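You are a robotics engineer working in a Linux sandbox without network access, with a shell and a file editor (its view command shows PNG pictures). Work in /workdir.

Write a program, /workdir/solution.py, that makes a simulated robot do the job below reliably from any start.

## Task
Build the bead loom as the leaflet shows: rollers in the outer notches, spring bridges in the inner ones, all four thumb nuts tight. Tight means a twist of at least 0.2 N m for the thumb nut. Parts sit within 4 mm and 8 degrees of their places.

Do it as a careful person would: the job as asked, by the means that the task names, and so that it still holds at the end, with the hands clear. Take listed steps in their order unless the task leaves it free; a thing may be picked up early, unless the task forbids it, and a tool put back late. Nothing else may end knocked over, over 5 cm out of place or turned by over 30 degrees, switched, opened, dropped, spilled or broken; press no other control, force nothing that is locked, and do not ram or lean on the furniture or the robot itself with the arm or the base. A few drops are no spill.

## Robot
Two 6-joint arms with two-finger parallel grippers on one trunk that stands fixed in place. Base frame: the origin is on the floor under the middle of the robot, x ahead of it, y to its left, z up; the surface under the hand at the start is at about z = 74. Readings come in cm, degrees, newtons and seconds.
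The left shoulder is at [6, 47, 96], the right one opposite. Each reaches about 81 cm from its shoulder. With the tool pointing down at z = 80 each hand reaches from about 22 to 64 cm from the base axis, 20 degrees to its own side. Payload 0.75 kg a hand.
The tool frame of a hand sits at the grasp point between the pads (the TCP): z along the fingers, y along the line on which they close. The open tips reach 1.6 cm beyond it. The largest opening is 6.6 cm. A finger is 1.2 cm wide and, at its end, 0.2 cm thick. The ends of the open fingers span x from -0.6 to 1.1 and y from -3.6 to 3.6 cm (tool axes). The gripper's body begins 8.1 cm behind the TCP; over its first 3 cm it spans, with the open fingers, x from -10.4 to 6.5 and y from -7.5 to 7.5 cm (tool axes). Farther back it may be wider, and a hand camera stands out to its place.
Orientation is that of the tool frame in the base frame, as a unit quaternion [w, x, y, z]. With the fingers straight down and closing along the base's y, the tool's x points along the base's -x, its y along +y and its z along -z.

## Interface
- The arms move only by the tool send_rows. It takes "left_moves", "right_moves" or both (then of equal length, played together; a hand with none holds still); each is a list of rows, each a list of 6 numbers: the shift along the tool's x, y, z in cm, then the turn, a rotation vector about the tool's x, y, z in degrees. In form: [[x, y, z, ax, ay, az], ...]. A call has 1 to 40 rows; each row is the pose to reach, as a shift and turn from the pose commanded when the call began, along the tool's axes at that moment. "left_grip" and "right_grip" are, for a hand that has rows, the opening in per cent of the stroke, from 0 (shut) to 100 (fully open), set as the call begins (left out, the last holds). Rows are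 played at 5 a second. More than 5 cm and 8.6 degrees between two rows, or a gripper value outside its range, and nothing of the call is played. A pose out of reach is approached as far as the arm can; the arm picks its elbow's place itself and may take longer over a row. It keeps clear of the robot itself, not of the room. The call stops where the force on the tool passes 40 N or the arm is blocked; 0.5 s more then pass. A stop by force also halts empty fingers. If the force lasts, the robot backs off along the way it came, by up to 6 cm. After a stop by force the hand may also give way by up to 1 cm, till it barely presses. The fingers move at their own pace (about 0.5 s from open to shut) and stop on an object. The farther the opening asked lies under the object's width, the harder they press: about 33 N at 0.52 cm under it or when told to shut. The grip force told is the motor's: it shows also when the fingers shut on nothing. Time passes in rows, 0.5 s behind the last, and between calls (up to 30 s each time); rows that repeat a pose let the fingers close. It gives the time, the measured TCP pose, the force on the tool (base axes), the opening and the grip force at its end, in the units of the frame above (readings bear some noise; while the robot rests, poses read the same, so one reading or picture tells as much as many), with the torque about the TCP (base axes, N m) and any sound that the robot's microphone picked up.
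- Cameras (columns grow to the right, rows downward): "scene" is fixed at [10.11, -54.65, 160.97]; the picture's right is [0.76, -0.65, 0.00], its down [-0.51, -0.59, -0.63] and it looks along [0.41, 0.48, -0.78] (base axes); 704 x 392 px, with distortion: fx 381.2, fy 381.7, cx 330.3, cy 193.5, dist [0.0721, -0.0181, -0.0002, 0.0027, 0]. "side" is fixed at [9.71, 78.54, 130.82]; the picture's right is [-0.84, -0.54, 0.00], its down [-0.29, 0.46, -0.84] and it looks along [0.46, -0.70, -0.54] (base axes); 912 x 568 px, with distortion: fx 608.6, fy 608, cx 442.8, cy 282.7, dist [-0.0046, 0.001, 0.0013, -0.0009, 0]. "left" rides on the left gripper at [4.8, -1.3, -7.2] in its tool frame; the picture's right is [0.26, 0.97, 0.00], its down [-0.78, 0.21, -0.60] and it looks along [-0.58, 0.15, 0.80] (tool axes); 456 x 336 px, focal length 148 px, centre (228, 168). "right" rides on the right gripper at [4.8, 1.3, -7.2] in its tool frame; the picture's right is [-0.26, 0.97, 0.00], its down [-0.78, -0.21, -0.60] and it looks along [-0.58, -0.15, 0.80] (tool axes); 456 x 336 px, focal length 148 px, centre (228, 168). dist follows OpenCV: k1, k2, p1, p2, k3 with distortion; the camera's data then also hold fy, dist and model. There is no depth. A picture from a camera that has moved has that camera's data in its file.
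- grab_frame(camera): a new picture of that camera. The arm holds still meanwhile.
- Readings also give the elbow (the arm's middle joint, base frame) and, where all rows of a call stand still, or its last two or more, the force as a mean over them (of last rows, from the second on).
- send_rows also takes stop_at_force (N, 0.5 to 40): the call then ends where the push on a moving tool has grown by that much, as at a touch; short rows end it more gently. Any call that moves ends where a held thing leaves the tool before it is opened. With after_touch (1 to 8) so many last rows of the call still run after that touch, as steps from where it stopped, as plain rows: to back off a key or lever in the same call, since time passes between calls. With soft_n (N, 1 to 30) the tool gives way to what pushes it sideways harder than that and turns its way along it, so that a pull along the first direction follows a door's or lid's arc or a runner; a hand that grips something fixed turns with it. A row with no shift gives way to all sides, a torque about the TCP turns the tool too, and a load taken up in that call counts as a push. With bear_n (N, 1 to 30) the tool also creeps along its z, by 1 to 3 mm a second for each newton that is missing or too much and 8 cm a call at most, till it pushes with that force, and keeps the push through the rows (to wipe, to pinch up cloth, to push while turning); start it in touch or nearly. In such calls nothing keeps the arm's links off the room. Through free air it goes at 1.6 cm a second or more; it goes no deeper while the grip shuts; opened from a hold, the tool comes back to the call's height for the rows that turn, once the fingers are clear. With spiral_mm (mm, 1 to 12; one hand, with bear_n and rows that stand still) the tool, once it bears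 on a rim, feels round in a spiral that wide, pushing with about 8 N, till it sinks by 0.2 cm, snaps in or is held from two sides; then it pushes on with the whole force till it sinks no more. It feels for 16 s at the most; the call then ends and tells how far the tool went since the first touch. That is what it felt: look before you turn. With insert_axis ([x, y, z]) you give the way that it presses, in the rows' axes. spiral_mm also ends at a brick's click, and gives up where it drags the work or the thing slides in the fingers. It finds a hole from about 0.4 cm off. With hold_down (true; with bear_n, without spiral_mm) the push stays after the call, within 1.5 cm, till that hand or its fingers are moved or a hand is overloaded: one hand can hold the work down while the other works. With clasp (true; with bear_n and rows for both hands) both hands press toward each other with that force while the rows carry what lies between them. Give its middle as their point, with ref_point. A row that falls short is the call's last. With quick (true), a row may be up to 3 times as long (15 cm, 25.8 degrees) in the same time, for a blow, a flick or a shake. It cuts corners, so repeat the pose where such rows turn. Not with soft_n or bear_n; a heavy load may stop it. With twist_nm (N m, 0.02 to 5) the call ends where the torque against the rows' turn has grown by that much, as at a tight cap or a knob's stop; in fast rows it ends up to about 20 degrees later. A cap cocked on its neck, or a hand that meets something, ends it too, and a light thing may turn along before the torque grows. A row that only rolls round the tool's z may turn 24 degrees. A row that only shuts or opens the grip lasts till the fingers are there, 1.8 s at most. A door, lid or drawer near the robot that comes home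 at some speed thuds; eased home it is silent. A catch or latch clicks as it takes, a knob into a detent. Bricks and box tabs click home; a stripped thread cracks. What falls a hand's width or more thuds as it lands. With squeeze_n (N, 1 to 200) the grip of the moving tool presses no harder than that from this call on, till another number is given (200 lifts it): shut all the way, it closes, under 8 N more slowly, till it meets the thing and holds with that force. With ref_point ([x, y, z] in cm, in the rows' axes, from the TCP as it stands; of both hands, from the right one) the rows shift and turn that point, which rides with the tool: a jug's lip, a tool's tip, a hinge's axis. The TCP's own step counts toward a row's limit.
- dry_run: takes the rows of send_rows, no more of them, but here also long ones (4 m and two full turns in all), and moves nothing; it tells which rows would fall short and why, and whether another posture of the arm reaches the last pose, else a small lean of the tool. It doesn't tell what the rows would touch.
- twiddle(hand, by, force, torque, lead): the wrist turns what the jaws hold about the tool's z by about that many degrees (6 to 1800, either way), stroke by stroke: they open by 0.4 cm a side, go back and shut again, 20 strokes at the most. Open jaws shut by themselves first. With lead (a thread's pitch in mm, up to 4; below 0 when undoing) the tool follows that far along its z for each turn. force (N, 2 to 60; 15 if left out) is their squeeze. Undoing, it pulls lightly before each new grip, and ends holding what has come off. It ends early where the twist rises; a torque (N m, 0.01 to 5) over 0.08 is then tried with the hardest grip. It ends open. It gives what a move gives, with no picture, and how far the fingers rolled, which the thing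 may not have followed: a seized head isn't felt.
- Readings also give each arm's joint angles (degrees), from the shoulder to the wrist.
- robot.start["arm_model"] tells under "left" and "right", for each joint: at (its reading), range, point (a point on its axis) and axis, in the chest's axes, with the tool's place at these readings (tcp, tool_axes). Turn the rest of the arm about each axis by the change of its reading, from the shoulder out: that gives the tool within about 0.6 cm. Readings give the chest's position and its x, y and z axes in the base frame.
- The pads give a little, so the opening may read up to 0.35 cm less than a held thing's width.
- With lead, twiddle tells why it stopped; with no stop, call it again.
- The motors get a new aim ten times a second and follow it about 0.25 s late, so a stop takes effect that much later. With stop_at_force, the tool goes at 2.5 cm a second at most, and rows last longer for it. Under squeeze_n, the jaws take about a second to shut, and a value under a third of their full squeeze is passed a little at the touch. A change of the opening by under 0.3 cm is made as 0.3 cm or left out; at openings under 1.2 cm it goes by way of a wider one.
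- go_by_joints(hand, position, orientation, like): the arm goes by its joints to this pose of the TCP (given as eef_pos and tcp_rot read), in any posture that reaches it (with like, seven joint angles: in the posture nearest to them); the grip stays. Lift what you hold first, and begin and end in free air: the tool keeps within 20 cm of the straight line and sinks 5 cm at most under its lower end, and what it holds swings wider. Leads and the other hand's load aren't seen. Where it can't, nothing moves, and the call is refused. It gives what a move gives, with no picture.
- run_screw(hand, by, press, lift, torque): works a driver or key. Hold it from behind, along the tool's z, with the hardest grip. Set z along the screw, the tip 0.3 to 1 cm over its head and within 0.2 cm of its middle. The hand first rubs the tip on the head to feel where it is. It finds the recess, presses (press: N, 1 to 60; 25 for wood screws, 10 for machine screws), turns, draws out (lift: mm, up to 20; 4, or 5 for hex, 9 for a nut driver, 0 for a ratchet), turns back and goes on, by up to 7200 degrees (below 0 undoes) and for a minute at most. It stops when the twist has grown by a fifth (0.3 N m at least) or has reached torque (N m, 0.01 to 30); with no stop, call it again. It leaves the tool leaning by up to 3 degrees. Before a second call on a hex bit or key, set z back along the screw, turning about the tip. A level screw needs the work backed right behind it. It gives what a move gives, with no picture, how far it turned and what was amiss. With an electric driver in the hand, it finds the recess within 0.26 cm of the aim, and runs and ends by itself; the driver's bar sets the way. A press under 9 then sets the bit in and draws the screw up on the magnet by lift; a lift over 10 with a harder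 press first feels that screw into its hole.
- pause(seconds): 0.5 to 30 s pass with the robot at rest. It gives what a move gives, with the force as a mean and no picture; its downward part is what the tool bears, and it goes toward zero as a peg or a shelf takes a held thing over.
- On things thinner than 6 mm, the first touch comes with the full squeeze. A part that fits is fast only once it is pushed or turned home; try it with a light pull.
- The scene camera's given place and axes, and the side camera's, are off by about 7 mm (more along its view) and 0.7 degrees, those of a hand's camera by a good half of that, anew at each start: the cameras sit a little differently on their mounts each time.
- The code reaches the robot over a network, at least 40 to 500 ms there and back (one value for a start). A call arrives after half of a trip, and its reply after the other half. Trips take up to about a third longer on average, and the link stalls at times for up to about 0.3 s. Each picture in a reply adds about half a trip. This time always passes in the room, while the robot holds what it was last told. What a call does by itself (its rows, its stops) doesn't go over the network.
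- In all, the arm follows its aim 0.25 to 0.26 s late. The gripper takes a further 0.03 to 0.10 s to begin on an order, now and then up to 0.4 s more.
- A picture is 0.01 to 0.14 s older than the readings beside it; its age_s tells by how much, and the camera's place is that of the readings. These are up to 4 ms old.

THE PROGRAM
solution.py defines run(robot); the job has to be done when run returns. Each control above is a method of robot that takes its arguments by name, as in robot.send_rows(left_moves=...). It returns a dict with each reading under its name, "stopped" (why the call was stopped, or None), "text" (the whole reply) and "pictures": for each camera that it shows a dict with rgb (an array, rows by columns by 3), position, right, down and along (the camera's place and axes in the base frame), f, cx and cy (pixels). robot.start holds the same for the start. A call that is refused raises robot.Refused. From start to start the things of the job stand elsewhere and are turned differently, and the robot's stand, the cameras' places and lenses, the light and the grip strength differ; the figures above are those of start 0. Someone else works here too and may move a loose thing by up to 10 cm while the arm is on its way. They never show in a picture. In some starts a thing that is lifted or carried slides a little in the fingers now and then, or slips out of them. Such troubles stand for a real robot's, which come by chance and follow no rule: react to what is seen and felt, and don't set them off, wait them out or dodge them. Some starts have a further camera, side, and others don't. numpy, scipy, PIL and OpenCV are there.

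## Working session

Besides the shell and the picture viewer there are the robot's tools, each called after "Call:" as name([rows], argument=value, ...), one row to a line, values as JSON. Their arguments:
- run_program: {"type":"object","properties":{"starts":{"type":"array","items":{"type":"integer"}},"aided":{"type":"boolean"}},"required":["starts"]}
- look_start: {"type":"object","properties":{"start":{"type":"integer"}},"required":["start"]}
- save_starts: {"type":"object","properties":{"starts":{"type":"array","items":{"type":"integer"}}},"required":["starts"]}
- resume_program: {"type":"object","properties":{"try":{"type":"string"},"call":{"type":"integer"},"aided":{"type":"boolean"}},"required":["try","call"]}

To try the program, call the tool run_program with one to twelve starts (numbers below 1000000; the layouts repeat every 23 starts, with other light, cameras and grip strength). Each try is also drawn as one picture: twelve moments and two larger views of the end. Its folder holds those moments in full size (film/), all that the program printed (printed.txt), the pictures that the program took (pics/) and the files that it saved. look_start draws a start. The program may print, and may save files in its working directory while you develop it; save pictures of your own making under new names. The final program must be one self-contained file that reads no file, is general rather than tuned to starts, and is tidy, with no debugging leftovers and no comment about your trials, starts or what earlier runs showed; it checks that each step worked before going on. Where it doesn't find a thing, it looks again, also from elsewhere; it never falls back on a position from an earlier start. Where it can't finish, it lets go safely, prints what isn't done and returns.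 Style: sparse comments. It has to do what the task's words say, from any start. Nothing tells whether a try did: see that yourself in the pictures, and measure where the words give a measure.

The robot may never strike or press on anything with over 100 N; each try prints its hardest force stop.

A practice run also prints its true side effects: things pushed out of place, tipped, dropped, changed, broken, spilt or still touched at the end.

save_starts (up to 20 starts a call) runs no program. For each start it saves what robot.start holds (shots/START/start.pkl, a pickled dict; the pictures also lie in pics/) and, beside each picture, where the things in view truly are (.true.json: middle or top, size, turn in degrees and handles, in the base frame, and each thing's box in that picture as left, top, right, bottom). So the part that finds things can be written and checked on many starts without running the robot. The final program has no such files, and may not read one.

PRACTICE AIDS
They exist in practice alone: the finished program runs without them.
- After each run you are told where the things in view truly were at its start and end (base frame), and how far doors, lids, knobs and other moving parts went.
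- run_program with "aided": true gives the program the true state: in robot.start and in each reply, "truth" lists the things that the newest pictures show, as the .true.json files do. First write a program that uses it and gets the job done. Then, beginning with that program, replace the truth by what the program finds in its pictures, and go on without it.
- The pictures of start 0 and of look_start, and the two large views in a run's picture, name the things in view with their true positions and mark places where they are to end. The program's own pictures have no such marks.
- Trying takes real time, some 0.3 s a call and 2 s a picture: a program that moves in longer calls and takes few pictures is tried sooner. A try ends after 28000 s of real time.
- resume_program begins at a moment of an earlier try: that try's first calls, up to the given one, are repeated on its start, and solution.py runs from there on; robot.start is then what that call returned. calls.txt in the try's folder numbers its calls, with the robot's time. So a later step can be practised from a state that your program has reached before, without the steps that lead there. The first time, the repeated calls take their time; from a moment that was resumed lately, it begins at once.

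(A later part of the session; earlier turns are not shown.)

```bash
cd /workdir; cat src/j_build.py src/k_seat.py src/l_nut.py src/m_run.py
```

```text
# ---------------------------------------------------------------- the job

STUDS = np.array([(s * STUD_X, t * STUD_Y, 0) for s in SIGNS for t in SIGNS])
BAR_Z = POCKET + SEAT_Z
NUT_Z = BAR_Z + 1.1
# The heights over its seat at which a part may catch on its way down, each with the turn that takes it past.
HURDLES = {'cheek': [(STUD_TOP - POCKET, 0), (PLATE - POCKET, 0)], 'roller': [(1.45, 0), (0.5, 0)],
           'bridge': [(SEAT_Z - NOTCH_Z, 0)], 'bar': [(STUD_TOP - BAR_Z, 0), (1.6, 6), (0.67, -3)],
           'nut': [(STUD_TOP - NUT_Z, 0)]}
# The turns, in its own axes, with which a part may lie caught over its seat.
ASKEW = {'cheek': [5 * Y, 10 * Z, 22 * Z, 40 * Z, 70 * Z], 'roller': [5 * Y, 5 * Z], 'bridge': [5 * Y, 8 * X],
         'bar': [5 * Y, 10 * Z, 22 * Z, 40 * Z, 70 * Z], 'nut': []}
THREAD, PITCH = 0.63, 0.1
NUT_GRIP, NUT_OPENING, STROKE = 8.42, 3.5, 324
# heading and length of a shift, and a turn
WIGGLE = [(0, 0, 3), (0, 0, -3), (90, 0.2, 2), (0, 0.25, -2), (270, 0.2, 2), (180, 0.25, -2), (90, 0.1, 0)]


class Seat:
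    """A part's place on the base."""

    def __init__(self, kind, x, y, z):
        self.kind, self.hurdles, self.rest = kind, HURDLES[kind], THREAD * (kind == 'nut')
        self.part, self.threaded, self.tight = None, False, False
        self.T = pose((x, y, z), rot(Z * 90 * (y == 0)))


def all_seats():
    return ([Seat('cheek', x, y, POCKET) for x, y, _ in STUDS]
            + [Seat('roller', s * (STUD_X + NOTCH_X), 0, POCKET + NOTCH_Z + 0.39) for s in SIGNS]
            + [Seat('bridge', s * (STUD_X - NOTCH_X), 0, POCKET + NOTCH_Z) for s in SIGNS]
            + [Seat('bar', x, y, BAR_Z) for x, y, _ in STUDS]
            + [Seat('nut', x, y, NUT_Z) for x, y, _ in STUDS])


def on_table(states, P):
    """Points of the base, for each of its states (x, y, yaw)."""
    x, y, yaw = (states[..., i, None] for i in range(3))
    flat = x + 1j * y + np.exp(1j * np.radians(yaw)) * (P[:, 0] + 1j * P[:, 1])
    return np.stack([flat.real, flat.imag, TABLE + P[:, 2] + 0 * x], -1)


class Job(Worker):
    def __init__(self, robot):
        super().__init__(robot)
        self.seats, self.detours, self.base_moves = all_seats(), 0, 0

    # ---- bringing the base within reach

    def base_state(self):
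        return np.r_[self.scene.base.T[:2, 3], rotvec(self.scene.base.T)[2]]

    def base_stretch(self, states):
        P = on_table(states, STUDS + 12 * Z)
        return np.min([arm.stretch(P) for arm in self.arms], 0).max(-1)

    def base_is_placed(self):
        now = self.base_state()
        lenient = bool(self.scene.seated()) or self.base_moves > 2
        return (self.base_stretch(now) < 57.3 + 1.7 * lenient and abs(abs(now[2]) - 90) < 25 + 15 * lenient
                and now[0] > self.scene.front + 4)

    def base_route(self):
        """States of the base that lead to where each arm reaches one end, brushing as little as can be."""
        scene, now = self.scene, self.base_state()
        G = grid(*AREA, TABLE + np.array([0.6, 1.6])).reshape(-1, 3)
        taken = (scene.room(G, scene.base) < 0.1).reshape(len(AREA[0]), -1, 2).any(2)
        field = CELL * (ndimage.distance_transform_edt(~taken) - ndimage.distance_transform_edt(taken))
        rim = scene.base.shape.edges[scene.base.shape.edges[:, 2] == 0][::3]

        def clash(states):
            cells = (on_table(states, rim)[..., :2] - G[0, :2]) / CELL
            room = ndimage.map_coordinates(field, np.moveaxis(cells, -1, 0), order=1, mode='nearest').min(-1)
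            return 2 * np.maximum(1.5 - room, 0) ** 2 + np.maximum(scene.front + 8 - states[..., 0], 0) ** 2

        def path(vias, goal, n):
            t = np.linspace(0, 1, n)[:, None]
            return (1 - t) ** 2 * now + 2 * t * (1 - t) * vias[..., None, :] + t ** 2 * goal

        routes = []
        for yaw in (-270, -90, 90, 270):
            if abs(yaw - now[2]) < 110:
                goals = grid(np.arange(26, 46.0), np.arange(-14, 15.0), yaw + np.arange(-10, 11, 5)).reshape(-1, 3)
                costs = (2 * clash(goals) + np.maximum(self.base_stretch(goals) - 54, 0) ** 2
                         + np.linalg.norm((goals - now) * [0.1, 0.1, 0.01], axis=1) + 0.05 * np.abs(goals[:, 2] - yaw))
                goal = goals[costs.argmin()]
                bends = grid(*[np.arange(-12, 13, 2)] * 2, np.linspace(-0.5, 0.5, 5) * (goal - now)[2]).reshape(-1, 3)
                vias = (now + goal) / 2 + bends
                clashes = clash(path(vias, goal, 16))
                costs = clashes.max(1) + clashes.mean(1) + np.linalg.norm(bends * [0.1, 0.1, 0.01], axis=1)
                n = int(np.linalg.norm((goal - now) * [1.5, 1.5, 0.4]) + np.abs(bends[costs.argmin(), :2]).sum()) + 4
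                routes.append((costs.min() + 0.03 * abs(yaw - now[2]), path(vias[costs.argmin()], goal, n)))
        return min(routes, key=lambda r: r[0])[1]

    def handles(self, arm, route):
        """Ways for an arm to hold a stud along a route: how far it gets, cost, which stud, the tool's poses."""
        base, start, out = self.scene.base, self.scene.base.T, []
        P, need = hand_points(3.2)
        for k, stud in enumerate(STUDS):
            tops = [b.T[2, 3] + (0.9 if b.kind == 'nut' else b.shape.high[2] + 0.4) for b in self.scene.seated()
                    if np.hypot(*(b.T[:3, 3] - stud)[:2]) < 1]
            points = on_table(route, (stud + max(tops + [3.8]) * Z)[None])[:, 0]
            radial = bearing(points[len(route) // 2] - arm.shoulder)
            for swing, lean in itertools.product((-30, 0, 30), (10, 25, 40, 50)):
                R = downward(radial + swing) @ rot(Y * -lean)
                poses = np.array([pose(p - R @ (TIP - 0.01 * lean * Z), R) for p in points])
                strain, reached = arm.strain(poses), 0
                for i in list(range(0, len(route) - 1, 4)) + [len(route) - 1]:
                    base.T = pose([*route[i, :2], TABLE], rot(Z * route[i, 2]))
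                    if np.isinf(strain[i]) or (self.scene.room(apply(poses[i], P)) - need).min() < 0.1:
                        break
                    reached = i
                base.T = start
                if reached:
                    out.append((reached, strain[:reached + 1].max() + 0.1 * abs(lean - 25) + 0.05 * abs(swing), k, poses))
        return out

    def move_base(self):
        """Slides the base with a stud in each hand, or in one where only one arm reaches it."""
        route, self.base_moves = self.base_route(), self.base_moves + 1
        choices = [self.handles(arm, route) for arm in self.arms]
        best = (np.inf, {})
        for pair in itertools.product(*choices):
            (a_end, a_cost, a_stud, A), (b_end, b_cost, b_stud, B) = pair
            cost = a_cost + b_cost - 0.5 * np.linalg.norm(STUDS[a_stud] - STUDS[b_stud])
            ends = range(min(a_end, b_end), 0, -4) if a_stud != b_stud else ()
            if ends and cost - 100 * ends[0] / len(route) < best[0]:
                clear = [hand_gap(A[i], 3.2, B[i], 3.2) > 1 for i in range(0, ends[0] + 4, 4) if i < len(route)]
                end = ends[0] if all(clear) else 4 * (clear.index(False) - 1)
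                if end > 0 and cost - 100 * end / len(route) < best[0]:
                    best = (cost - 100 * end / len(route), dict(zip(self.arms, (A[:end + 1], B[:end + 1]))))
        if not best[1]:
            singles = [(cost - end, arm, poses[:min(end, 10) + 1]) for arm, options in zip(self.arms, choices)
                       for end, cost, _, poses in options]
            if not singles:
                raise Trouble('no hand gets at the base')
            best = (0, dict([min(singles, key=lambda o: o[0])[1:]]))
        holds, planned = best[1], self.scene.base.T
        for arm, poses in holds.items():
            self.travel(arm, arm.within_reach(shifted(poses[0], 7 * Z - 3 * poses[0][:3, 2])), OPEN)
            self.look(arm)
            shift = apply(self.scene.base.T @ inv(planned), apply(poses[0], TIP)) - apply(poses[0], TIP)
            self.move(arm, arm.within_reach(shifted(poses[0], shift + 6 * Z)), hold=0, grip=3.6)
            self.move(arm, shifted(poses[0], shift), pace=1.5)
            arm.grip(0)
            if arm.read('opening') < 0.25:
                raise Trouble('the fingers did not close on the stud')
        paths = {arm: [arm.reading()] + [arm.wanted(shifted(T, arm.error(poses[0]))) for T in poses[1:]]
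                 for arm, poses in holds.items()}
        self.link.play(paths, free=False)
        for arm in holds:
            arm.grip(arm.read('opening') + 1.6)
        for arm in list(holds)[::-1]:
            arm.rise(7)
            arm.go(arm.home(), grip=OPEN)
        self.survey()

    # ---- choosing what to do next

    def open_seats(self, kind):
        return [seat for seat in self.seats if seat.kind == kind and not seat.part]

    def owner(self, seat):
        return self.nearest_arm(apply(self.scene.base.T, seat.T[:3, 3]))

    def seat_places(self, arm, kind):
        return [Place(self.scene.base.T @ seat.T @ S, 35 * (self.owner(seat) is not arm), seat)
                for seat in self.open_seats(kind) for S in symmetries(kind)]

    def spare_places(self, arm, part):
        """Spots where a part can be put so as to be taken better, by an arm that has a seat left for it."""
        kind, scene = part.kind, self.scene
        takers = {self.owner(seat) for seat in self.open_seats(kind)} or {arm}
        spots = scene.free_spots(part.shape.high[0] + 0.3, part)
        if not len(spots):
            return []
        costs = (np.maximum(np.min([a.stretch(spots + 4 * Z) for a in takers], 0) - 52, 0) ** 2
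                 + np.maximum(arm.stretch(spots + 4 * Z) - 52, 0) ** 2 + 2 * np.maximum(scene.front + 14 - spots[:, 0], 0)
                 + 0.05 * np.linalg.norm(spots - part.centre(), axis=1) + np.maximum(6 - scene.clutter(spots + 9 * Z) / 2, 0)
                 + 3 * (spots[:, 2] == TABLE) + 40 * (spots[:, 2] > TABLE + MAT) + 10 * self.detours
                 + self.random.uniform(0, 3 * self.detours, len(spots)))
        chosen = []
        for _ in range(5):
            chosen.append((spots[costs.argmin()], costs.min()))
            costs[np.linalg.norm(spots - chosen[-1][0], axis=1) < 7] += 1000
        places = []
        for rest in STAGES[kind]:
            turns = symmetries(kind)[::6 if kind == 'nut' else 1][:1 if rest is UPRIGHT and kind != 'bar' else 4]
            poses = [scene.resting(kind, rot(Z * yaw) @ rest, spot) for spot, _ in chosen for yaw in range(0, 360, 30)]
            ahead = np.min([onward(a, kind, poses, places if rest is ON_SIDE else self.seat_places(a, kind))
                            for a in takers], 0)
            ahead = np.minimum(ahead, 150) if rest is UPRIGHT else ahead + 15
            places += [Place(T @ S, 45 + chosen[i // 12][1] + ahead[i]) for i, T in enumerate(poses) for S in turns
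                       if ahead[i] < np.inf]
        return places

    def plan(self, arm, part, enough=50):
        best = best_plan(self.scene, arm, part, self.seat_places(arm, part.kind), self.failures)
        if best[0] > enough and takings(arm, part, [])[0]:
            places = [place for place in self.spare_places(arm, part) if place.cost < best[0]]
            best = min(best, best_plan(self.scene, arm, part, places, self.failures), key=lambda o: o[0])
        if best[0] > max(enough, HANDOVER):
            best = best_handover(self.scene, arm, self.other(arm), part, self.failures, best)
        return best

    def fit_part(self, kind):
        """Takes the handiest loose part of this kind to a seat, or a step nearer to one."""
        parts = [b for b in self.scene.loose() if b.kind == kind]
        if not parts:
            raise Trouble(f'no loose {kind} is in sight')
        for enough in (np.inf, 50):
            (cost, g, place), arm, part = min(((self.plan(a, b, enough), a, b) for a in self.arms for b in parts),
                                              key=lambda o: o[0][0])
            if cost <= 50:
                break
        if g:
            poses = [part.T @ g.T]
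        else:
            (_, arm, _, poses, _), part = min(((best_shove(self.scene, self.arms, b), b) for b in parts),
                                              key=lambda o: o[0][0])
        if not arm:
            raise Trouble(f'there is no way to take a {kind}')
        self.park(self.other(arm))
        self.inspect(arm, part, poses[0])
        _, g, place = self.plan(arm, part)
        misses = sum(np.linalg.norm(apply(T, TIP) - part.centre()) < part.shape.radius + 1 for T in self.failures)
        if (not g or misses > 1) and self.shove(arm, part):
            return
        if not g:
            raise Trouble(f'there is no way to take the {kind}')
        self.take(arm, part, g)
        self.look(arm, 0)
        self.deliver(arm)

    def deliver(self, arm):
        _, _, place = self.plan(arm, arm.held, 70)
        if not place:
            raise Trouble(f'there is nowhere to put the {arm.held.kind}')
        if place.seat:
            self.insert(arm, place.seat, inv(self.scene.base.T) @ place.T)
            self.detours = 0
        elif place.grasp:
            self.hand_over(arm, place)
            self.deliver(self.other(arm))
        else:
            self.set_down(arm, place.T)
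            self.detours += 1

    # ---- seating a part

    def misfit(self, part, local):
        """Shift and turn of a part from a place on the base, in the base's axes."""
        return offset(local, inv(self.scene.base.T) @ part.pose(), part.shape.middle)

    def insert(self, arm, seat, local):
        """Lowers the held part into its seat, hurdle by hurdle; where it catches, it backs up and tries anew."""
        part, kind = arm.held, seat.kind
        hurdles, rest, planned = seat.hurdles, seat.rest, part.T
        middle, (sx, sy, _) = apply(local, part.shape.middle), np.sign(seat.T[:3, 3])
        foot, tries = apply(inv(local), seat.T[:3, 3]), collections.Counter()

        def at(height, turn=0, shift=0 * Z):
            return self.scene.base.T @ screw(local, np.r_[shift + height * Z, -sx * sy * turn * Z], middle) @ inv(part.T)

        def height():
            return self.misfit(part, local)[2] + 0.7 * part.shape.high[0] * max(abs(part.pose()[2, 0]) - 0.04, 0)

        def look(trust=0.12):
            self.look(arm, trust)
            slide, swing = gap(inv(planned), inv(part.T))
            if swing > 25 or slide > 0.8 and crowding(self.scene, at(0), arm.read('opening'), part, at(0) @ part.T) > 99:
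                raise Trouble(f'the {kind} has shifted in the fingers')

        def hover(over, turn, shift):
            look()
            arm.settle(at(over, turn, shift), 0.07, apply(part.T, foot), 4)

        def push(level, turn, shift):
            for depth in (0.5, 0.85):
                self.move(arm, at(max(level - depth, 0.15 - 0.6 * depth), turn, shift), pace=0.25, free=False)
                if height() < level - 0.3:
                    return True
            return False

        def wiggle(goal, turn):
            self.move(arm, *[at(goal, turn + t, r * heading(a)) for a, r, t in WIGGLE], at(goal, turn), free=False)

        def seek():
            arm.stay(2, bear_n=6, spiral_mm=4, insert_axis=(-arm.tool()[2, :3]).tolist())

        def press_home(spare):
            for depth in (0.35, 0.8, 1.25):
                self.move(arm, at(rest - depth), pace=0.25, free=False)
                if height() > rest - depth + 0.17:
                    break
            look()
            error = self.misfit(part, local)
            return error[2] < rest + spare and (np.hypot(*error[3:5]) < 4 or kind in ('roller', 'nut'))

        def sit_down():
            # A bar tends to rest just over its seat, where the stud's thread ends.
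            if press_home(0.12 if kind == 'bar' else 0.25):
                return True
            if kind == 'bar' and height() < 0.7:
                seek()
            else:
                wiggle(rest - 0.15, 0)
            return press_home(0.27)

        def pass_hurdle(level, turn, attempt):
            entry = level == hurdles[0][0]
            shift = 0.12 * heading(130 * attempt) if attempt > 1 else 0.08 * sy * Y * attempt * (turn != 0)
            if entry or attempt:
                self.move(arm, at(level + 0.45, turn, shift), pace=0.5)
                hover(level + 0.35, turn, shift)
            else:
                self.move(arm, at(level + 0.3, turn, shift), pace=1.0, free=False, hold=0)
            if push(level, turn, shift):
                return
            if not (entry and sy):
                wiggle(max(level - 0.55, -0.15), turn)
                look()
            if sy and turn <= 0 and -0.27 < height() - level < 0.35:
                seek()
            if np.hypot(*arm.read('wrist_force')[:2]) > 17:
                raise Trouble(f'the {kind} binds')
            look()

        self.travel(arm, arm.within_reach(at(hurdles[0][0] + 1.6)))
        look()
        while True:
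            level, turn = next((h for h in hurdles if height() > h[0] - 0.27), (0, 0))
            if tries[level] > 3:
                raise Trouble(f'the {kind} does not go into its seat')
            if level:
                pass_hurdle(level, turn, tries[level])
            elif sit_down():
                break
            else:
                self.move(arm, shifted(arm.tool(), 0.6 * Z), pace=0.5)
                look(0.04)
            tries[level] += 1
        self.release(arm)
        part.on, part.T, seat.part = self.scene.base, shifted(local, rest * Z), part
        hold = arm.tool()
        arm.rise(3)
        self.check_seat(seat, [self.overlook(arm, hold, roll) for roll in (0, 80)])

    def seen_pose(self, part, views):
        """Where the views show a seated part, as it should lie or caught higher, and the share of it that is there."""
        others, middle = [b for b in self.scene.bodies() if b is not part], apply(part.T, part.shape.middle)
        guesses = [(lift, 0 * Z) for lift in (0, 0.45, 0.85, 1.35)]
        guesses += [(0.5, s * turn) for s in SIGNS for turn in ASKEW[part.kind]]
        results = []
        for lift, turn in guesses:
            body = Body(part.kind, screw(part.T, np.r_[lift * Z, part.T[:3, :3] @ turn], middle), part.on)
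            play = 6 if turn[2] else 3
            prior = (body.T, [0.12, 0.12, 0.08 + 0.1 * lift, play / 2, play / 2, play], np.eye(3))
            adjust(views, [body], {body: prior}, [play, 3, 2], others, play=0)
            found, length = np.sum([v.support(body, others) for v in views], 0)
            there, visible = np.sum([v.fill(body, others) for v in views], 0)
            share = (there + 0.3 * 0.05) / (visible + 0.05)
            results.append((found + (0.3 * share - 0.65 - 0.12 * (lift > 0)) * length, body.T, share))
        return max(results, key=lambda r: r[0])[1:]

    def check_seat(self, seat, views, least=0.12):
        """Counts a part as loose again unless it sits in its seat."""
        part = seat.part
        T, share = self.seen_pose(part, views)
        if share < least:
            seat.part = None
            self.scene.parts.remove(part)
        elif offset(part.T, T, part.shape.middle)[2] > 0.3 and not seat.threaded:
            seat.part, part.on, part.T = None, None, self.scene.base.T @ T

    # ---- tightening a nut

    def tighten(self, seat):
        """Runs a nut down stroke by stroke, then twists it home in small steps."""
        nut, stud = seat.part, seat.T[:3, 3] * [1, 1, 0]
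        arm = self.owner(seat)

        def over(height, pad=0.08):
            tips = max(nut.T[2, 3] + 0.75, NUT_GRIP) + height
            T = pose(apply(self.scene.base.T, stud + (tips + TIP[2]) * Z), downward(0))
            return T @ pose(R=rot(Z * (-STROKE / 2 - arm.joints(arm.wanted(T))[5]))) @ pose(-pad * X)

        def sunk(by):
            nut.T = shifted(nut.T, max(-by, NUT_Z - nut.T[2, 3]) * Z)

        def let_go():
            arm.grip(NUT_OPENING)
            arm.rise(0.7)
            arm.roll(-STROKE / 2 - arm.joints(arm.reading())[5], 24)

        def regrip(pad):
            for lower in (0, 0.12, 0.24):
                self.look(arm, need_base=False)
                arm.settle(over(-lower, pad), 0.12, TIP[2] * Z, 4, 0.16)
                arm.ease()
                arm.grip(0)
                if 2.1 < arm.read('opening') < 2.8:
                    return
                sunk(0.2)
                let_go()
            raise Trouble('the fingers did not close on the nut')

        def twist_home():
            regrip(0.2)
            twists = [0]
            while len(twists) < 16 and max(twists) < 0.34:
                arm.roll(3, 3, hold=3)
                twists.append(arm.twist() - friction)
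            let_go()
            return max(twists)

        self.park(self.other(arm))
        self.travel(arm, arm.within_reach(over(2.5)), NUT_OPENING + 0.4)
        self.look(arm)
        arm.settle(over(1.2), 0.12, TIP[2] * Z)
        idle, peaks, seat.threaded = [], [0], True
        for _ in range(11):
            regrip(0.08)
            stopped = arm.roll(STROKE, 14, PITCH * STROKE / 360, twist_nm=0.15)['stopped']
            if not stopped and arm.read('opening') > 2.1:
                idle.append(arm.twist())
                sunk(PITCH * STROKE / 360)
            let_go()
            if stopped or len(idle) > 8:
                friction = max(np.median(idle), 0) if idle else 0.05
                peaks = [twist_home()]
                if peaks[0] > 0.14 or not stopped:
                    break
        while 0.14 < max(peaks) < (0.3 if len(peaks) < 3 else 0.24) and len(peaks) < 5:
            peaks.append(twist_home())
        sunk(THREAD)
        T, share = self.seen_pose(nut, [self.overlook(arm, over(-1.5), roll) for roll in (0, 90)])
        down = share > 0.12 and T[2, 3] < NUT_Z + 0.35
        seat.threaded, seat.tight = down or max(peaks) > 0.14, down and max(peaks) > 0.21
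        if not seat.tight:
            raise Trouble('the nut is not tight on its bar')

    # ---- the whole job

    def next_seat(self):
        return next((s for s in self.seats if not s.part or s.kind == 'nut' and not s.tight), None)

    def uncovered(self, seat):
        """Whether no part of a later step lies on this seat's part."""
        later = {'cheek': ('roller', 'bridge', 'bar'), 'roller': ('bar',), 'bridge': ('bar',), 'bar': ('nut',), 'nut': ()}
        return not any(s.part and s.kind in later[seat.kind] and np.hypot(*(s.T - seat.T)[:2, 3]) < 6 for s in self.seats)

    def review(self):
        """Surveys the table anew, checks the parts that could still be taken out, and seeks lost ones on their seats."""
        self.survey()
        scene, kind = self.scene, self.next_seat().kind
        for seat in self.seats:
            views = nearest_views(scene.views, apply(scene.base.T, seat.T[:3, 3]), 3)
            if seat.part and self.uncovered(seat) and not seat.tight:
                self.check_seat(seat, views)
            elif seat in self.open_seats(kind) and scene.lacks(kind):
                seat.part = Body(kind, shifted(seat.T, seat.rest * Z), scene.base)
                scene.parts.append(seat.part)
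                self.check_seat(seat, views, 0.5)

    def free_hand(self, arm, blindly):
        """Puts down what a hand holds, and lifts the hand clear."""
        part = arm.held
        if part and blindly:
            arm.rise(TABLE - part.centre()[2], pace=0.5, free=False, stop_at_force=12)
            self.release(arm)
        elif part:
            arm.rise(np.clip(SAFE + 3 - part.centre()[2], 0, 10))
            self.check_grip(arm)
            place = best_plan(self.scene, arm, part, self.spare_places(arm, part), [])[2]
            self.set_down(arm, place.T if place else arm.origin)
        elif arm.read('opening') < OPEN - 0.5:
            arm.grip(max(arm.read('opening') + 0.8, 2.5))
        if arm.tool()[2, 3] < SAFE + 1:
            arm.rise(SAFE + 2 - arm.tool()[2, 3])

    def free_hands(self):
        for arm in sorted(self.arms, key=lambda a: bool(a.held)):
            for blindly in (False, False, True, True):
                try:
                    self.free_hand(arm, blindly)
                    self.park(arm)
                    break
                except Trouble as trouble:
                    print('Again:', trouble)

    def step(self, seat):
        if not self.base_is_placed() and self.base_moves < 7:
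            self.move_base()
        elif seat.part:
            self.tighten(seat)
        else:
            self.fit_part(seat.kind)

    def build(self):
        """Works through the seats in the leaflet's order; after a setback it frees the hands and looks again."""
        setbacks, lost = collections.Counter(), True
        for _ in range(130):
            seat, progress = self.next_seat(), sum(bool(s.part) + s.tight for s in self.seats)
            if not seat or setbacks[progress] > 6:
                break
            try:
                if lost:
                    self.review()
                    lost = False
                else:
                    self.step(seat)
            except (Trouble, ValueError) as trouble:
                print('Again:', trouble)
                setbacks[progress] += 1
                lost = True
                self.free_hands()

    def report(self):
        missing = collections.Counter(s.kind for s in self.seats if not s.part)
        left = [f'{n} {kind}(s) not in place' for kind, n in missing.items()]
        loose = sum(s.kind == 'nut' and not s.tight for s in self.seats)
        left += [f'{loose} nut(s) not tight'] * (loose > 0)
        return 'Not done: ' + ', '.join(left) if left else 'The loom is built and all four nuts are tight.'


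def run(robot):
    job = Job(robot)
    try:
        job.build()
    finally:
        job.free_hands()
        print(job.report())
```

```bash
cd /workdir; cat src/f_scene.py src/g_plan.py
```

```text
# ---------------------------------------------------------------- what stands on the table

# the ways that a part can rest, as turns from its upright pose
UPRIGHT, ON_SIDE, ON_END, UPSIDE_DOWN = np.eye(3), rot(X * 90), rot(Y * 90), rot(X * 180)
RESTS = {'cheek': [UPRIGHT, ON_SIDE, ON_END, UPSIDE_DOWN], 'roller': [UPRIGHT], 'bridge': [UPRIGHT, ON_SIDE],
         'bar': [UPRIGHT, ON_SIDE], 'nut': [UPRIGHT, ON_END, UPSIDE_DOWN]}
# the rests in which a part may be set down on its way to a seat, the most useful first
STAGES = {'cheek': [UPRIGHT, ON_END, ON_SIDE], 'roller': [UPRIGHT], 'bridge': [UPRIGHT], 'bar': [UPRIGHT],
          'nut': [UPRIGHT, ON_END]}
CELL, LOW_THINGS = 0.5, 8
AREA = np.arange(14, 92, CELL), np.arange(-76, 76, CELL)


def pooled(views, fields, P):
    """Mean over the views of each one's (for, against) at the points P, with the near views counting most."""
    total, flat = 0, P.reshape(len(P), -1, 3)
    for v, field in zip(views, fields):
        u, depth = v.project(flat)
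        weight = v.inside(u, depth) * (15 / np.maximum(np.linalg.norm(flat - v.camera()[:3, 3], axis=-1), 15)) ** 2
        total = total + weight * np.array([sample(f, u) for f in field])
    return (total[0] / (total.sum(0) + 0.02)).reshape(P.shape[:-1]), total.sum(0).reshape(P.shape[:-1])


def nearest_views(views, point, count):
    """The views that show this point best."""
    def worth(v):
        u, depth = v.project(point + grid(*[[-1.5, 1.5]] * 3).reshape(1, -1, 3))
        return (v.inside(u, depth) * sample(v.clear, u)).mean() / np.linalg.norm(point - v.camera()[:3, 3])
    worths = np.array([worth(v) for v in views])
    return [views[i] for i in np.argsort(-worths)[:count] if worths[i] > 0.3 * worths.max()]


def borne_out(fill, edges):
    return edges > 0.68 or fill > -0.1 and edges > 0.27 and fill + edges > 0.65


class Scene:
    """The base, the mats, the parts, and a map of everything else."""

    def __init__(self, views, before=None):
        self.views, self.parts = list(views), []
        self.base, = self.find_plates('base', 1, PLATE)
        if before:
            same_way = self.base.T[:3, 0] @ before.base.T[:3, 0] > 0
            before.base.T = self.base.T @ pose(R=rot(Z * (0 if same_way else 180)))
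            self.base, self.parts = before.base, [b for b in before.parts if b.on]
        self.mats = self.find_plates('mat', 2, MAT)
        self.calibrate([24, 20, 16, 12, 9, 7, 5, 4, 3])
        self.find_parts(self.views)
        self.find_again(before.loose() if before else [])
        self.calibrate([3, 2, 2])
        self.map_clutter()

    def bodies(self):
        return [self.base] + self.mats + self.parts

    def chocks(self):
        """The rails for a roller on the outer side of each mat."""
        middle = sum(m.T[1, 3] for m in self.mats) / 2
        return [Body('chocks', m.T @ pose([-3.9, 7.5 * np.sign(m.T[1, 3] - middle), MAT])) for m in self.mats]

    def loose(self):
        return [b for b in self.parts if b.on is None]

    def seated(self):
        return [b for b in self.parts if b.on is self.base]

    def lacks(self, kind):
        return sum(b.kind == kind for b in self.parts) < COUNTS[kind]

    def find_plates(self, kind, count, height):
        G = grid(*AREA, [TABLE + height])[:, :, 0]
        share, _ = pooled(self.views, [(v.share(kind), v.share('table')) for v in self.views], G)
        gain, found = (share - 0.4).astype(np.float32), []
        window = grid(*[np.arange(-17, 17.1, CELL)] * 2, [0.5]).reshape(-1, 3)
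        yaws = np.arange(-90, 90, 5)
        stamps = [(SHAPES[kind].distance(window @ rot(Z * yaw)) < 0).reshape(69, 69).astype(np.float32) for yaw in yaws]
        for _ in range(count):
            scores = np.array([cv2.filter2D(gain, -1, stamp) for stamp in stamps])
            k, i, j = np.unravel_index(scores.argmax(), scores.shape)
            found.append(Body(kind, pose([*G[i, j, :2], TABLE], rot(Z * yaws[k]))))
            gain[np.linalg.norm(G - G[i, j], axis=-1) < 18] = -1
        return found

    def floor(self, P):
        """Height of the table, mat or base under these points."""
        z = np.full(len(P), TABLE)
        for body, top in [(m, MAT) for m in self.mats] + [(self.base, PLATE)]:
            z[(np.abs(apply(inv(body.T), P)[:, :2]) < body.shape.high[:2]).all(1)] = TABLE + top
        return z

    def resting(self, kind, R, point):
        """The pose in which a part with these axes lies over this point."""
        shape = SHAPES[kind]
        P = (shape.edges[::3, :3] - shape.middle) @ R.T + [*point[:2], 0]
        return pose([*point[:2], (self.floor(P) - P[:, 2]).max()] - R @ shape.middle, R)

    def prior(self, body, across=1.0, turn=15.0):
        """What is known of a pose without a picture: it lies level, unless it is perched or leans on an edge."""
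        if body.kind not in COUNTS:
            level = pose([*body.T[:2, 3], TABLE], frame(body.T[:3, 1], Z))
            return level, [across, across, 0.02, 0.05, 0.05, turn], np.eye(3)
        R = body.T[:3, :3]
        up = R[2] * [0, 1, 1] if body.kind == 'roller' else max(np.r_[np.eye(3), -np.eye(3)], key=R[2].dot)
        if body.kind == 'nut' and not up[2]:
            up = R[2] * [1, 1, 0]
        lean = np.cross(R @ unit(up), Z)
        level = self.resting(body.kind, rot(unit(lean) * angle(R @ up, Z)) @ R, body.centre())
        if body.T[2, 3] > level[2, 3] + 1.8:
            return body.T, [0.3, 0.3, 0.2, 4, 4, 6], np.eye(3)
        rim = apply(level, (body.shape.corners - body.shape.middle) * 1.25 + body.shape.middle)
        if np.ptp(self.floor(rim)) > 0:
            return body.T, [across, across, 0.3, 10, 10, turn], np.eye(3)
        return level, [across, across, 0.08, 2, 2, turn], np.eye(3)

    def calibrate(self, reaches):
        for reach in reaches:
            priors = {b: self.prior(b, 3.0) for b in [self.base] + self.mats + self.loose()}
            adjust(self.views, list(priors) + self.seated(), priors, [reach], calibrate=True)

    def judge(self, body, views, votes):
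        """The area (cm2) by which the views bear a part out, that as a share of its own, and its edges' share."""
        gain = area = weights = 0
        for v, (pro, contra) in zip(views, votes):
            m = v.mask(body) > 0
            depth = max(v.project(apply(body.pose(v), body.shape.middle))[1], 4)
            weight = np.linalg.norm(body.centre() - v.camera()[:3, 3]) ** -2
            gain += (pro[m].sum() - contra[m].sum()) * (depth / v.f) ** 2 * weight
            area += (pro[m].sum() + contra[m].sum()) * (depth / v.f) ** 2 * weight
            weights += weight
        found, length = np.sum([v.support(body, self.bodies()) for v in views], 0)
        return gain / weights, gain / (area + 0.1 * weights), found / (length + 1)

    def locate(self, kind, point, views, guess=None):
        """The pose in which a part near this point fits the views best, with its judgement."""
        shape, step = SHAPES[kind], 0.3
        views = nearest_views(views, point, 5)
        votes = [v.votes(kind, self.parts) for v in views]
        if not views:
            return None, (0, 0, 0)
        slide = int((0.5 * shape.radius + 0.6) / step)
        span = np.arange(-slide - shape.radius // step - 2, slide + shape.radius // step + 3) * step
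        G = grid(point[0] + span, point[1] + span, TABLE + np.arange(0, 10, step))
        share, seen = pooled(views, votes, G)
        gain = (share - 0.5) * np.minimum(seen * 20, 1)
        slides = grid(*[np.arange(-slide, slide + 1)] * 2, [0]).reshape(-1, 3)
        tries = []
        for rest in RESTS[kind] + [rot(X * 35)] * (kind == 'nut'):
            turns = []
            for yaw in range(0, 360, 15) if kind != 'nut' else range(0, 360 if abs(rest[2, 2]) < 0.9 else 1, 30):
                R = rot(Z * yaw) @ rest
                cells = np.round((apply(self.resting(kind, R, point), shape.filling) - G[0, 0, 0]) / step).astype(int)
                scores = gain[tuple((cells + slides[:, None]).T)].mean(0)
                turns.append((scores.max(), self.resting(kind, R, point + step * slides[scores.argmax()])))
            turns.sort(key=lambda t: -t[0])
            other = [t for t in turns if 70 < gap(t[1], turns[0][1])[1] and t[0] > turns[0][0] - 0.1]
            tries += turns[:1] + other[:1] * (rest is not UPRIGHT)
        results = []
        tries += [] if guess is None else [(max(t[0] for t in tries), guess)]
        for score, T in tries:
            if score > max(t[0] for t in tries) - 0.3:
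                body = Body(kind, T)
                for reach in (7, 5, 3, 2):
                    adjust(views, [body], {body: self.prior(body)}, [reach], self.bodies(), play=0)
                results.append((body, self.judge(body, views, votes)))
        most = max(r[1][0] for r in results)
        return max(results, key=lambda r: max(r[1][0], 0) / max(most, 0.5) + 0.5 * r[1][1] + r[1][2]
                   + 0.1 * (r[0].T[2, 2] > 0.6))

    def find_parts(self, views):
        """Adds the missing parts that these views show."""
        fields = [(v.share('table', 'mat', 'base'), v.share('other', 'leaflet')) for v in views]
        top = ndimage.uniform_filter(pooled(views, fields, grid(*AREA, [TABLE])[:, :, 0])[0], 25) > 0.3
        for kind in COUNTS:
            G = grid(*AREA, [TABLE + MAT / 2 + SHAPES[kind].middle[2] + (kind == 'roller')])[:, :, 0]
            untried, failures = top.copy(), 0
            while self.lacks(kind) and failures < 3:
                share, _ = pooled(views, [v.votes(kind, self.parts) for v in views], G)
                share = ndimage.gaussian_filter(share, 1.0 if kind == 'nut' else 1.8) * untried
                peak = G[np.unravel_index(share.argmax(), share.shape)]
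                if share.max() < 0.15:
                    break
                body, (_, fill, edges) = self.locate(kind, peak, views)
                untried[np.linalg.norm(G - peak, axis=-1) < 1.5] = 0
                if borne_out(fill, edges):
                    self.parts.append(body)
                else:
                    failures += 1

    def find_again(self, parts):
        """Looks for the parts that are still missing where they were seen last."""
        for part in parts:
            if self.lacks(part.kind) and all(np.linalg.norm(part.centre() - b.centre()) > 1.5 for b in self.parts):
                body, (_, fill, edges) = self.locate(part.kind, part.centre(), self.views, part.T)
                if borne_out(fill + 0.2, edges + 0.05):
                    self.parts.append(body)

    def find_leaflet(self):
        """Fits the leaflet, beginning with the line along which it meets the table."""
        G = grid(*AREA, [TABLE + 0.5])[:, :, 0]
        paper = pooled(self.views, [(v.share('leaflet'), v.share('table', 'mat')) for v in self.views], G)[0] > 0.7
        foot = G[paper & (np.cumsum(paper, 0) == 1)]
        if len(foot) < 20:
            raise Trouble('the leaflet is not in sight')
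        a, b = (np.median(half, 0) for half in np.array_split(foot[foot[:, 1].argsort()], 2))
        leaflet = Body('leaflet', pose((a + b) / 2, frame(b - a, Z) @ rot(Y * 28)))
        for reach in (30, 24, 18, 12, 8, 6, 5):
            adjust(self.views, [leaflet], {leaflet: (leaflet.T, [3, 3, 0.3, 0.5, 5, 5], np.eye(3))}, [reach], play=0)
        return leaflet

    def map_clutter(self):
        """Distances from the low things around, by carving away all that the views see through."""
        G = grid(AREA[0][::2], AREA[1][::2], TABLE + np.arange(0.5, LOW_THINGS))
        solids = [v.share('other', 'leaflet') for v in self.views]
        share, seen = pooled(self.views, [(s * v.clear, (1 - s) * v.clear) for s, v in zip(solids, self.views)], G)
        bare = (share[:, :, 0] < 0.5) & (seen[:, :, 0] > 0.02)
        middle = np.abs(G[0, :, 0, 1] - self.base.T[1, 3]) < 35
        self.front = G[np.argmax(bare[:, middle].mean(1) > 0.7), 0, 0, 0]
        solid = np.cumprod(share * (seen + 0.02) >= 0.8 * seen, axis=2) > 0
        solid[G[:, 0, 0, 0] < self.front + 4] = False
        solid = np.pad(ndimage.binary_opening(solid, np.ones((2, 2, 1))), [(0, 0), (0, 0), (0, 8)])
        self.field = ndimage.distance_transform_edt(~solid) - ndimage.distance_transform_edt(solid) + solid - 0.5
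        self.corner, self.leaflet = G[0, 0, 0].copy(), self.find_leaflet()

    def clutter(self, P):
        low = ndimage.map_coordinates(self.field, (P - self.corner).T, order=1, mode='nearest')
        leaflet = self.leaflet.shape.distance(apply(inv(self.leaflet.T), P)) - 0.7
        return np.minimum(np.minimum(low, leaflet), DECK.distance(P))

    def room(self, P, skip=None):
        """How far each of these points is from everything but the part that is skipped."""
        d = np.minimum(P[:, 2] - TABLE, self.clutter(P))
        for body in self.bodies() + self.chocks():
            if skip not in (body, body.on or body) and not isinstance(body.on, Chain):
                Q = apply(inv(body.pose()), P)
                near = np.maximum(body.shape.low - Q, Q - body.shape.high).max(1) < np.minimum(d, 5)
                if near.any():
                    d[near] = np.minimum(d[near], body.shape.distance(Q[near]))
        return d

    def in_sight(self, body, view):
        """The share of a part's picture that is its own kind, or None where the view doesn't tell."""
        u, depth = view.project(apply(body.pose(view), body.shape.filling))
        pro, contra = (sample(f, u[None])[0] * view.inside(u, depth) for f in view.votes(body.kind))
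        return pro.sum() / (pro + contra).sum() if (pro + contra).mean() > 0.5 and depth.max() < 35 else None

    def update(self, view):
        """Fits a new view, and with it the things that it shows. Tells whether the base is where it is believed."""
        seen = {b: self.in_sight(b, view) for b in self.loose()}
        tool, poses = view.tool, {b: b.T for b in self.bodies()}
        for search in (False, True):
            if search:
                adjust([view], [self.base], {self.base: self.prior(self.base, 3)}, [24, 18, 13, 10], self.bodies(), play=0)
            priors = {b: self.prior(b, 0.2, 3) for b in self.loose() if seen[b] is not None}
            priors[self.base] = self.prior(self.base, 0.5, 3)
            priors.update({m: self.prior(m, 0.1, 0.3) for m in self.mats})
            adjust([view], list(priors) + self.seated(), priors, [8, 5, 3, 2, 2], self.bodies())
            found, length = view.support(self.base, self.bodies())
            if found > 0.4 * length - 15:
                self.parts = [b for b in self.parts if seen.get(b) is None or seen[b] > 0.2
                              or np.dot(view.support(b, self.bodies()), (1, -0.5)) > -5]
                return True
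            view.tool = tool
            for body, T in poses.items():
                body.T = T
        return False

    def free_spots(self, radius, skip):
        """Level spots on the table, the mats or the base's middle with this much room around them."""
< truncated lines 272-276 >
... -1).all(1)
        for chocks in self.chocks():
            level &= np.linalg.norm(G - chocks.centre(), axis=1) > radius + 4
        G = G[level]
        P = (G[:, None] + (radius + 1.2) * ring + 1.2 * Z).reshape(-1, 3)
        return G[(self.room(P, skip).reshape(len(G), -1) > 1.0).all(1) & (self.room(G + 1.2 * Z, skip) > 1.0)]


# ---------------------------------------------------------------- grasps

HANDOVER, LEAST_DEPTH = 70, 0.7


@functools.lru_cache(64)
def hand_points(opening):
    """Points on the fingers and the gripper's body, each with the room that it needs."""
    rings = np.vstack([finger(opening, s, (0, 0.4, 0.8, 1.3, 1.9, 2.6, 3.3, 4.1, 5.0)) for s in SIGNS]).reshape(-1, 4, 3)
    fingers = np.vstack([(1 - t) * rings + t * np.roll(rings, 1, 1) for t in (0, 1 / 3, 2 / 3)]).reshape(-1, 3)
    knuckles = grid(np.linspace(-2.5, 3, 5), [s * (opening / 2 + y) for s in SIGNS for y in (0.7, 2.4)], [-4.5, -6.3])
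    body = [grid(np.linspace(-3, 3, 5), np.linspace(-7.5, 7.5, 11), [-8.1]), grid([-3, 3], [-7.5, 7.5], [-11]),
            grid(np.linspace(-10.4, -4, 5), np.linspace(-3, 3, 5), [-8.1]), grid([-10.4], [-3, 3], [-12]),
            grid([4.5, 6.5], np.linspace(-3, 3, 5), [-7.0]), grid([-4, 0, 4], [-4, 0, 4], [-15, -20, -24])]
    P = np.vstack([fingers] + [b.reshape(-1, 3) for b in [knuckles] + body])
    return P, np.clip(0.1 + 0.07 * (TIP[2] - P[:, 2]), 0, 0.7)


def hand_gap(A, a_opening, B, b_opening):
    """The spare room between two hands."""
    (P, p_need), (Q, q_need) = hand_points(a_opening), hand_points(b_opening)
    return (cdist(apply(A, P), apply(B, Q)) - 3 * (p_need[:, None] + q_need)).min()


class Grasp:
    """The tool's pose on a part before and after the fingers have squared it up, and how awkward that is."""

    def __init__(self, T, hold, width, opening, cost):
        self.T, self.hold, self.width, self.opening, self.cost = T, hold, width, min(opening, OPEN), cost


def pinches(kind):
    """Closing axis, width, play of the open jaws, the fingertips' places, and cost of each way to pinch a part."""
    if kind == 'cheek':
        yield Y, 1.8, 1.6, [(0, 0, 3.0)], 0
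        yield Y, 1.8, 1.4, [(x, 0, z) for x in (-1.8, 1.8) for z in (2.2, 3.2)] + [(0, 0, 3.9), (0, 0, 1.6)], 6
        yield Z, SEAT_Z, 1.3, [(x, y, SEAT_Z / 2) for x in (-0.6, 0.6) for y in (-0.3, 0.3)], 5
        yield X, 2 * (NOTCH_X - 0.48), 0.6, [(0, y, z) for y in (-0.1, 0.1) for z in (4.8, 5.0, 5.2)], 20
    elif kind == 'roller':
        yield Y, 2.2, 1.2, [(0, 0, -0.25)], 0
        yield Y, 2.2, 1.0, [(x, 0, -0.25) for x in (-2, -1, 1, 2)], 6
    elif kind == 'bridge':
        yield Y, 1.2, 1.4, [(0, 0, 1.2)], 0
        yield Y, 1.2, 1.0, [(x, 0, 1.3) for x in (-2, -1, 1, 2)], 6
        yield Z, 2.9, 1.2, [(x, y, 1.45) for x in (-2.2, 2.2) for y in (-0.3, 0.3)], 5
    elif kind == 'bar':
        yield Y, 1.8, 1.3, [(0, 0, 0.25), (0, 0, 0.85)], 0
        yield Y, 1.8, 0.9, [(x, 0, z) for x in (-1.2, 0, 1.2) for z in (0.4, 0.7)], 6
        yield X, 5.8, 0.8, [(0, y, 0.55) for y in (-0.3, 0.3)], 10
    else:
        for yaw in range(0, 180, 15):
            yield heading(yaw), 2.54, 1.2, [(0, 0, 0.55)], 0
            yield heading(yaw), 2.54, 0.9, [(0, 0, 0.9)], 6


@functools.cache
def grasps(kind):
    out, tip = [], TIP if kind != 'nut' else np.array([0.1, 0, TIP[2]])
    skews = [(s, pose(R=rot(X * s)) @ pose(-tip)) for s in ((0, -12, 12, -24, 24) if kind != 'nut' else (0, -12, 12))]
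    for axis, width, play, points, cost in pinches(kind):
        for pitch, sign in itertools.product(range(0, 360, 10), SIGNS):
            A = frame(sign * axis, rot(axis * pitch) @ (Y if axis[2] else Z))
            for point in points:
                depth = 10 - SHAPES[kind].hit(point - axis * (width / 2 - 0.12) - 10 * A[:, 2], A.T[2:])[0]
                short = max(LEAST_DEPTH - depth, 0)
                if short < 0.35:
                    T = pose(point + short * A[:, 2], A)
                    out += [Grasp(T @ S, T @ pose(-tip), width, width + play + 0.04 * abs(skew),
                                  cost + abs(skew) + 10 * short) for skew, S in skews if abs(skew) < 20 or width < 2.5]
    return out


def symmetries(kind):
    """The turns after which a part looks the same."""
    turns = [rot(Z * t) for t in range(0, 360, 15 if kind == 'nut' else 180)]
    if kind == 'bar':
        turns += [R @ UPSIDE_DOWN for R in turns]
    return [pose(SHAPES[kind].middle - R @ SHAPES[kind].middle, R) for R in turns]


def tilt(T):
    return np.degrees(np.arccos(np.clip(-T[..., 2, 2], -1, 1)))


def spare_room(scene, T, opening, part, part_pose):
    """The room that the hand has to spare at this pose and on its way down to it."""
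    P, need = hand_points(opening)
    P = apply(T, P)
    P, need = np.vstack([P, P + 1.5 * Z, P + 4 * Z]), np.tile(need, 3)
    own = part.shape.distance(apply(inv(part_pose), P)) + 0.15
    return (np.minimum(scene.room(P, part), own) - need).min()


def crowding(scene, T, opening, part, part_pose):
    spare = spare_room(scene, T, opening, part, part_pose)
    return np.inf if spare < -0.25 else 100 * max(0.1 - spare, 0) + 6 * max(0.6 - spare, 0)


def grasp_crowding(scene, part, g):
    """The cost of the things around a grasp, with those that the closing fingers would meet."""
    if part.on:
        return 0
    tips = np.vstack([finger(opening, s, (0, 0.3)) for s in SIGNS for opening in np.arange(g.width, g.opening, 0.3)])
    cost = crowding(scene, part.T @ g.T, g.opening, part, part.T)
    return cost + (cost < np.inf and 300 * max(0.05 - scene.room(apply(part.T @ g.T, tips), part).min(), 0))


class Place:
    """Where a part may be put: a seat, a spot from which it can be taken anew, or the other hand's grasp."""

    def __init__(self, T, cost=0, seat=None, grasp=None):
        self.T, self.cost, self.seat, self.grasp = T, cost, seat, grasp

    def costs(self, arm, holds):
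        """What it costs an arm to put a part here in each of these holds."""
        costs = awkwardness(arm, self.T @ holds, 55, 0.3)
        if self.seat:
            over = awkwardness(arm, shifted(self.T, (self.seat.hurdles[0][0] + 0.8) * Z) @ holds, 50, 0.3)
            costs = np.maximum(costs, over) + 0.06 * np.maximum(tilt(self.T @ holds) - 15, 0) ** 2
        if self.seat and self.seat.kind == 'cheek':
            # A cheek that is pushed from the side, or beside its bore, binds on the stud.
            aside = np.abs(holds[:, 0, :3] @ TIP + holds[:, 0, 3])
            costs += 0.12 * np.maximum(tilt(self.T @ holds) - 15, 0) ** 2 + 25 * np.maximum(aside - 0.7, 0) ** 2
        return self.cost + costs


def awkwardness(arm, T, most_tilt, most_bank):
    """The costs of tool poses; inf where the tool, or the line on which it closes, is too far out of level."""
    costs, ok = np.full(len(T), np.inf), (tilt(T) <= most_tilt) & (np.abs(T[:, 2, 1]) < most_bank)
    if ok.any():
        costs[ok] = arm.strain(T[ok]) + 0.2 * tilt(T[ok]) + 0.004 * tilt(T[ok]) ** 2
    return costs


def putting(arm, places, holds):
    return np.array([p.costs(arm, holds) for p in places]).reshape(len(places), len(holds))


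def onward(arm, kind, poses, places):
    """Roughly what it would cost an arm to take a part from each of these poses to one of the places."""
    holds = np.array([g.hold for g in grasps(kind) if g.cost < 6])
    ends = putting(arm, places, holds).min(0, initial=np.inf)
    holds, ends = holds[ends < np.inf], ends[ends < np.inf]
    return np.array([(awkwardness(arm, T @ holds, 55, 0.1) + ends).min(initial=np.inf) for T in poses])


def takings(arm, part, failures):
    """The grasps in which an arm can take a part, their costs, and the tool's poses on the part."""
    if part.on is arm:
        return [arm.grasp], np.zeros(1), inv(part.T)[None]
    options = grasps(part.kind)
    A = part.T @ np.array([g.T for g in options])
    costs = awkwardness(arm, A, 64, 0.65) + [g.cost for g in options]
    for T in failures:
        costs += 15 * (np.abs(A - T).max((1, 2)) < 0.6)
    keep = np.flatnonzero(costs < np.inf)
    return [options[i] for i in keep], costs[keep], np.array([options[i].hold for i in keep]).reshape(-1, 4, 4)


def best_plan(scene, arm, part, places, failures):
    """The cheapest grasp that both takes a part and puts it in one of these places: cost, grasp, place."""
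    options, first, holds = takings(arm, part, failures)
    costs = first + putting(arm, places, holds)
    best, at_source, budget = (np.inf, None, None), {}, 600
    for k in np.argsort(costs, axis=None):
        i, j = divmod(k, len(options))
        place, g, cost = places[i], options[j], costs[i, j]
        if cost >= best[0] or budget < 0:
            break
        if g not in at_source:
            at_source[g] = grasp_crowding(scene, part, g)
            budget -= 0.25
        if cost + at_source[g] < best[0]:
            cost += at_source[g] + crowding(scene, place.T @ holds[j], g.width + 0.7, part, place.T)
            best, budget = min(best, (cost, g, place), key=lambda o: o[0]), budget - 1
    return best


def best_meeting(giver, hold, opening, taker, kind):
    """The cost and the place in the air at which the other hand takes a held part by its sides, from its top."""
    best = (np.inf, None)
    for g in grasps(kind):
        if abs(g.T[2, 1]) > 0.01 or g.T[2, 2] > -0.8 or g.cost > 6 or g.T[:3, 2] @ hold[:3, 2] > 0.501:
            continue
        spare = hand_gap(hold, opening, g.T, g.opening)
        cost = 0.3 * tilt(g.T) + 25 * max(0.5 - spare, 0)
        if spare > -1.5 and cost < best[0]:
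            axes = frame(hold[:3, 2] - g.T[:3, 2], hold[:3, 2] + g.T[:3, 2])
            turns = [rot(v) @ frame(-giver.side * Y, -Z) @ axes.T for v in itertools.product((-15, 0, 15), (0, -20, -40), [0])]
            H = np.array([pose([x, y, TABLE + 17], R) for R in turns for x in (36, 42) for y in (-6, 0, 6)])
            costs = cost + giver.strain(H @ hold) + taker.strain(H @ g.T) + taker.strain(H @ g.T @ pose(-6 * Z))
            if costs.min() < best[0]:
                best = (costs.min(), Place(H[costs.argmin()], grasp=g))
    return best


def best_handover(scene, giver, taker, part, failures, best):
    """Improves on the best plan so far, if it can, by passing a part that isn't upright to the other hand."""
    options, first, holds = takings(giver, part, failures)
    first, budget = np.where(tilt(holds) > 55, first, np.inf), 30
    for j in np.argsort(first)[:400]:
        g = options[j]
        cost = HANDOVER + first[j] + grasp_crowding(scene, part, g)
        if cost < best[0] and budget:
            more, place = best_meeting(giver, holds[j], g.opening, taker, part.kind)
            best, budget = min(best, (cost + more, g, place), key=lambda o: o[0]), budget - 1
    return best


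def taking_cost(scene, arms, part, T):
    """Roughly how hard it would be to take a part if it lay in this pose."""
    best = 300
    for arm in arms:
        options, costs, _ = takings(arm, Body(part.kind, T), [])
        for rank, j in enumerate(np.argsort(costs)):
            if rank % (1 + rank // 5) == 0 and costs[j] < best - 3:
                spare = spare_room(scene, T @ options[j].T, options[j].opening, part, T)
                best = min(best, costs[j] + np.interp(spare, [-5, -0.3, 0.1, 0.6], [200, 70, 3, 0]))
    return best + 3 * max(min(arm.stretch(apply(T, part.shape.middle)) for arm in arms) - 60, 0)


def slides(scene, part):
    """How a part slides when a fingertip pushes squarely on its side: the point, the way, the motion step by step."""
    P, centre = apply(part.T, part.shape.edges[::3, :3]), part.centre()
    _, size, yaw = cv2.minAreaRect(P[:, :2].astype(np.float32))
    level, top, gyration = P[:, 2].min() + 0.55, P[:, 2].max(), np.dot(size, size) / 14
    P[:, 2] = np.maximum(P[:, 2], level - 0.15)
    room = np.minimum(scene.room(P, part), 0.2) - 0.25
    for side, share in itertools.product(range(4), (-0.3, -0.12, 0, 0.12, 0.3)):
        way, aside = heading(yaw + 90 * side), share * size[1 - side % 2]
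        start = np.r_[centre[:2], level] + aside * np.cross(way, Z) - 10 * way
        run = part.shape.hit(apply(inv(part.T), start), (way @ part.T[:3, :3])[None])[0]
        twist = np.r_[way, np.degrees(aside / gyration) * Z] / (1 + aside ** 2 / gyration)
        motions = [np.eye(4)]
        while run < np.inf and len(motions) < 16 and (scene.room(apply(motions[-1], P), part) > room).all():
            motions.append(screw(motions[-1], 0.5 * twist, centre))
            if len(motions) % 5 == 1 and apply(motions[-1], centre)[0] > min(scene.front + 8, centre[0]):
                step = scene.floor(start + np.outer(run - np.arange(3), way)).max()
                yield start + run * way + max(min(step + 0.3, top - 0.5) - level, 0) * Z, way, motions[:]


def best_shove(scene, arms, part):
    """The cheapest push with a fingertip after which a part can be taken: cost, arm, opening, poses, part's pose."""
    ways = [(np.mean([taking_cost(scene, arms, part, M @ part.T) for M in motions[-3::2]]) + 0.5 * len(motions),
             point, way, motions) for point, way, motions in slides(scene, part)]
    leans = [downward(swing) @ rot(Y * -lean) @ rot(Z * roll)
             for swing in range(-60, 61, 15) for lean in (10, 20, 30, 40, 50, 60) for roll in range(-150, 151, 30)]
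    best, tips = (np.inf, None, None, None, None), [(0, TIP)] + [(OPEN, TIP + s * OPEN / 2 * Y) for s in SIGNS]
    ways.sort(key=lambda w: w[0])
    for (gain, point, way, motions), arm, (opening, tip) in itertools.product(ways, arms, tips):
        (P, need), gain = hand_points(opening), gain + opening
        starts = np.array([pose(point - R @ tip, R) for R in rot(Z * bearing(point - arm.shoulder)) @ leans])
        ends = pose(apply(motions[-1], point) - point) @ starts
        for T, cost in zip(starts, gain + awkwardness(arm, ends, 64, 1)):
            if cost >= best[0] or (scene.room(apply(T, P), part) < need - 0.3).any():
                continue
            back = next((b for b in np.arange(0, 2, 0.25)
                         if part.shape.distance(apply(inv(part.T) @ shifted(T, -b * way), P)).min() > 0), 9)
            path = [point - (back + 0.6) * way] + [apply(M, point - back * way) for M in motions]
            poses = np.array([shifted(T, p - point) for p in path])
            cost = gain + awkwardness(arm, poses, 64, 1).max() + 6 * back * (part.centre()[2] - point[2] + 1)
            if back < 2 and cost < best[0] and all(
                    (scene.room(apply(A, P), part) > need - 0.2).all()
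                    and part.shape.distance(apply(inv(M @ part.T) @ A, P[P[:, 1] * tip[1] <= 0])).min() > opening / 5 - 1
                    for A, M in zip(poses[1:], motions)):
                cost += crowding(scene, poses[0], opening, part, part.T)
                best = min(best, (cost, arm, opening, poses, motions[-1] @ part.T), key=lambda o: o[0])
    return best
```

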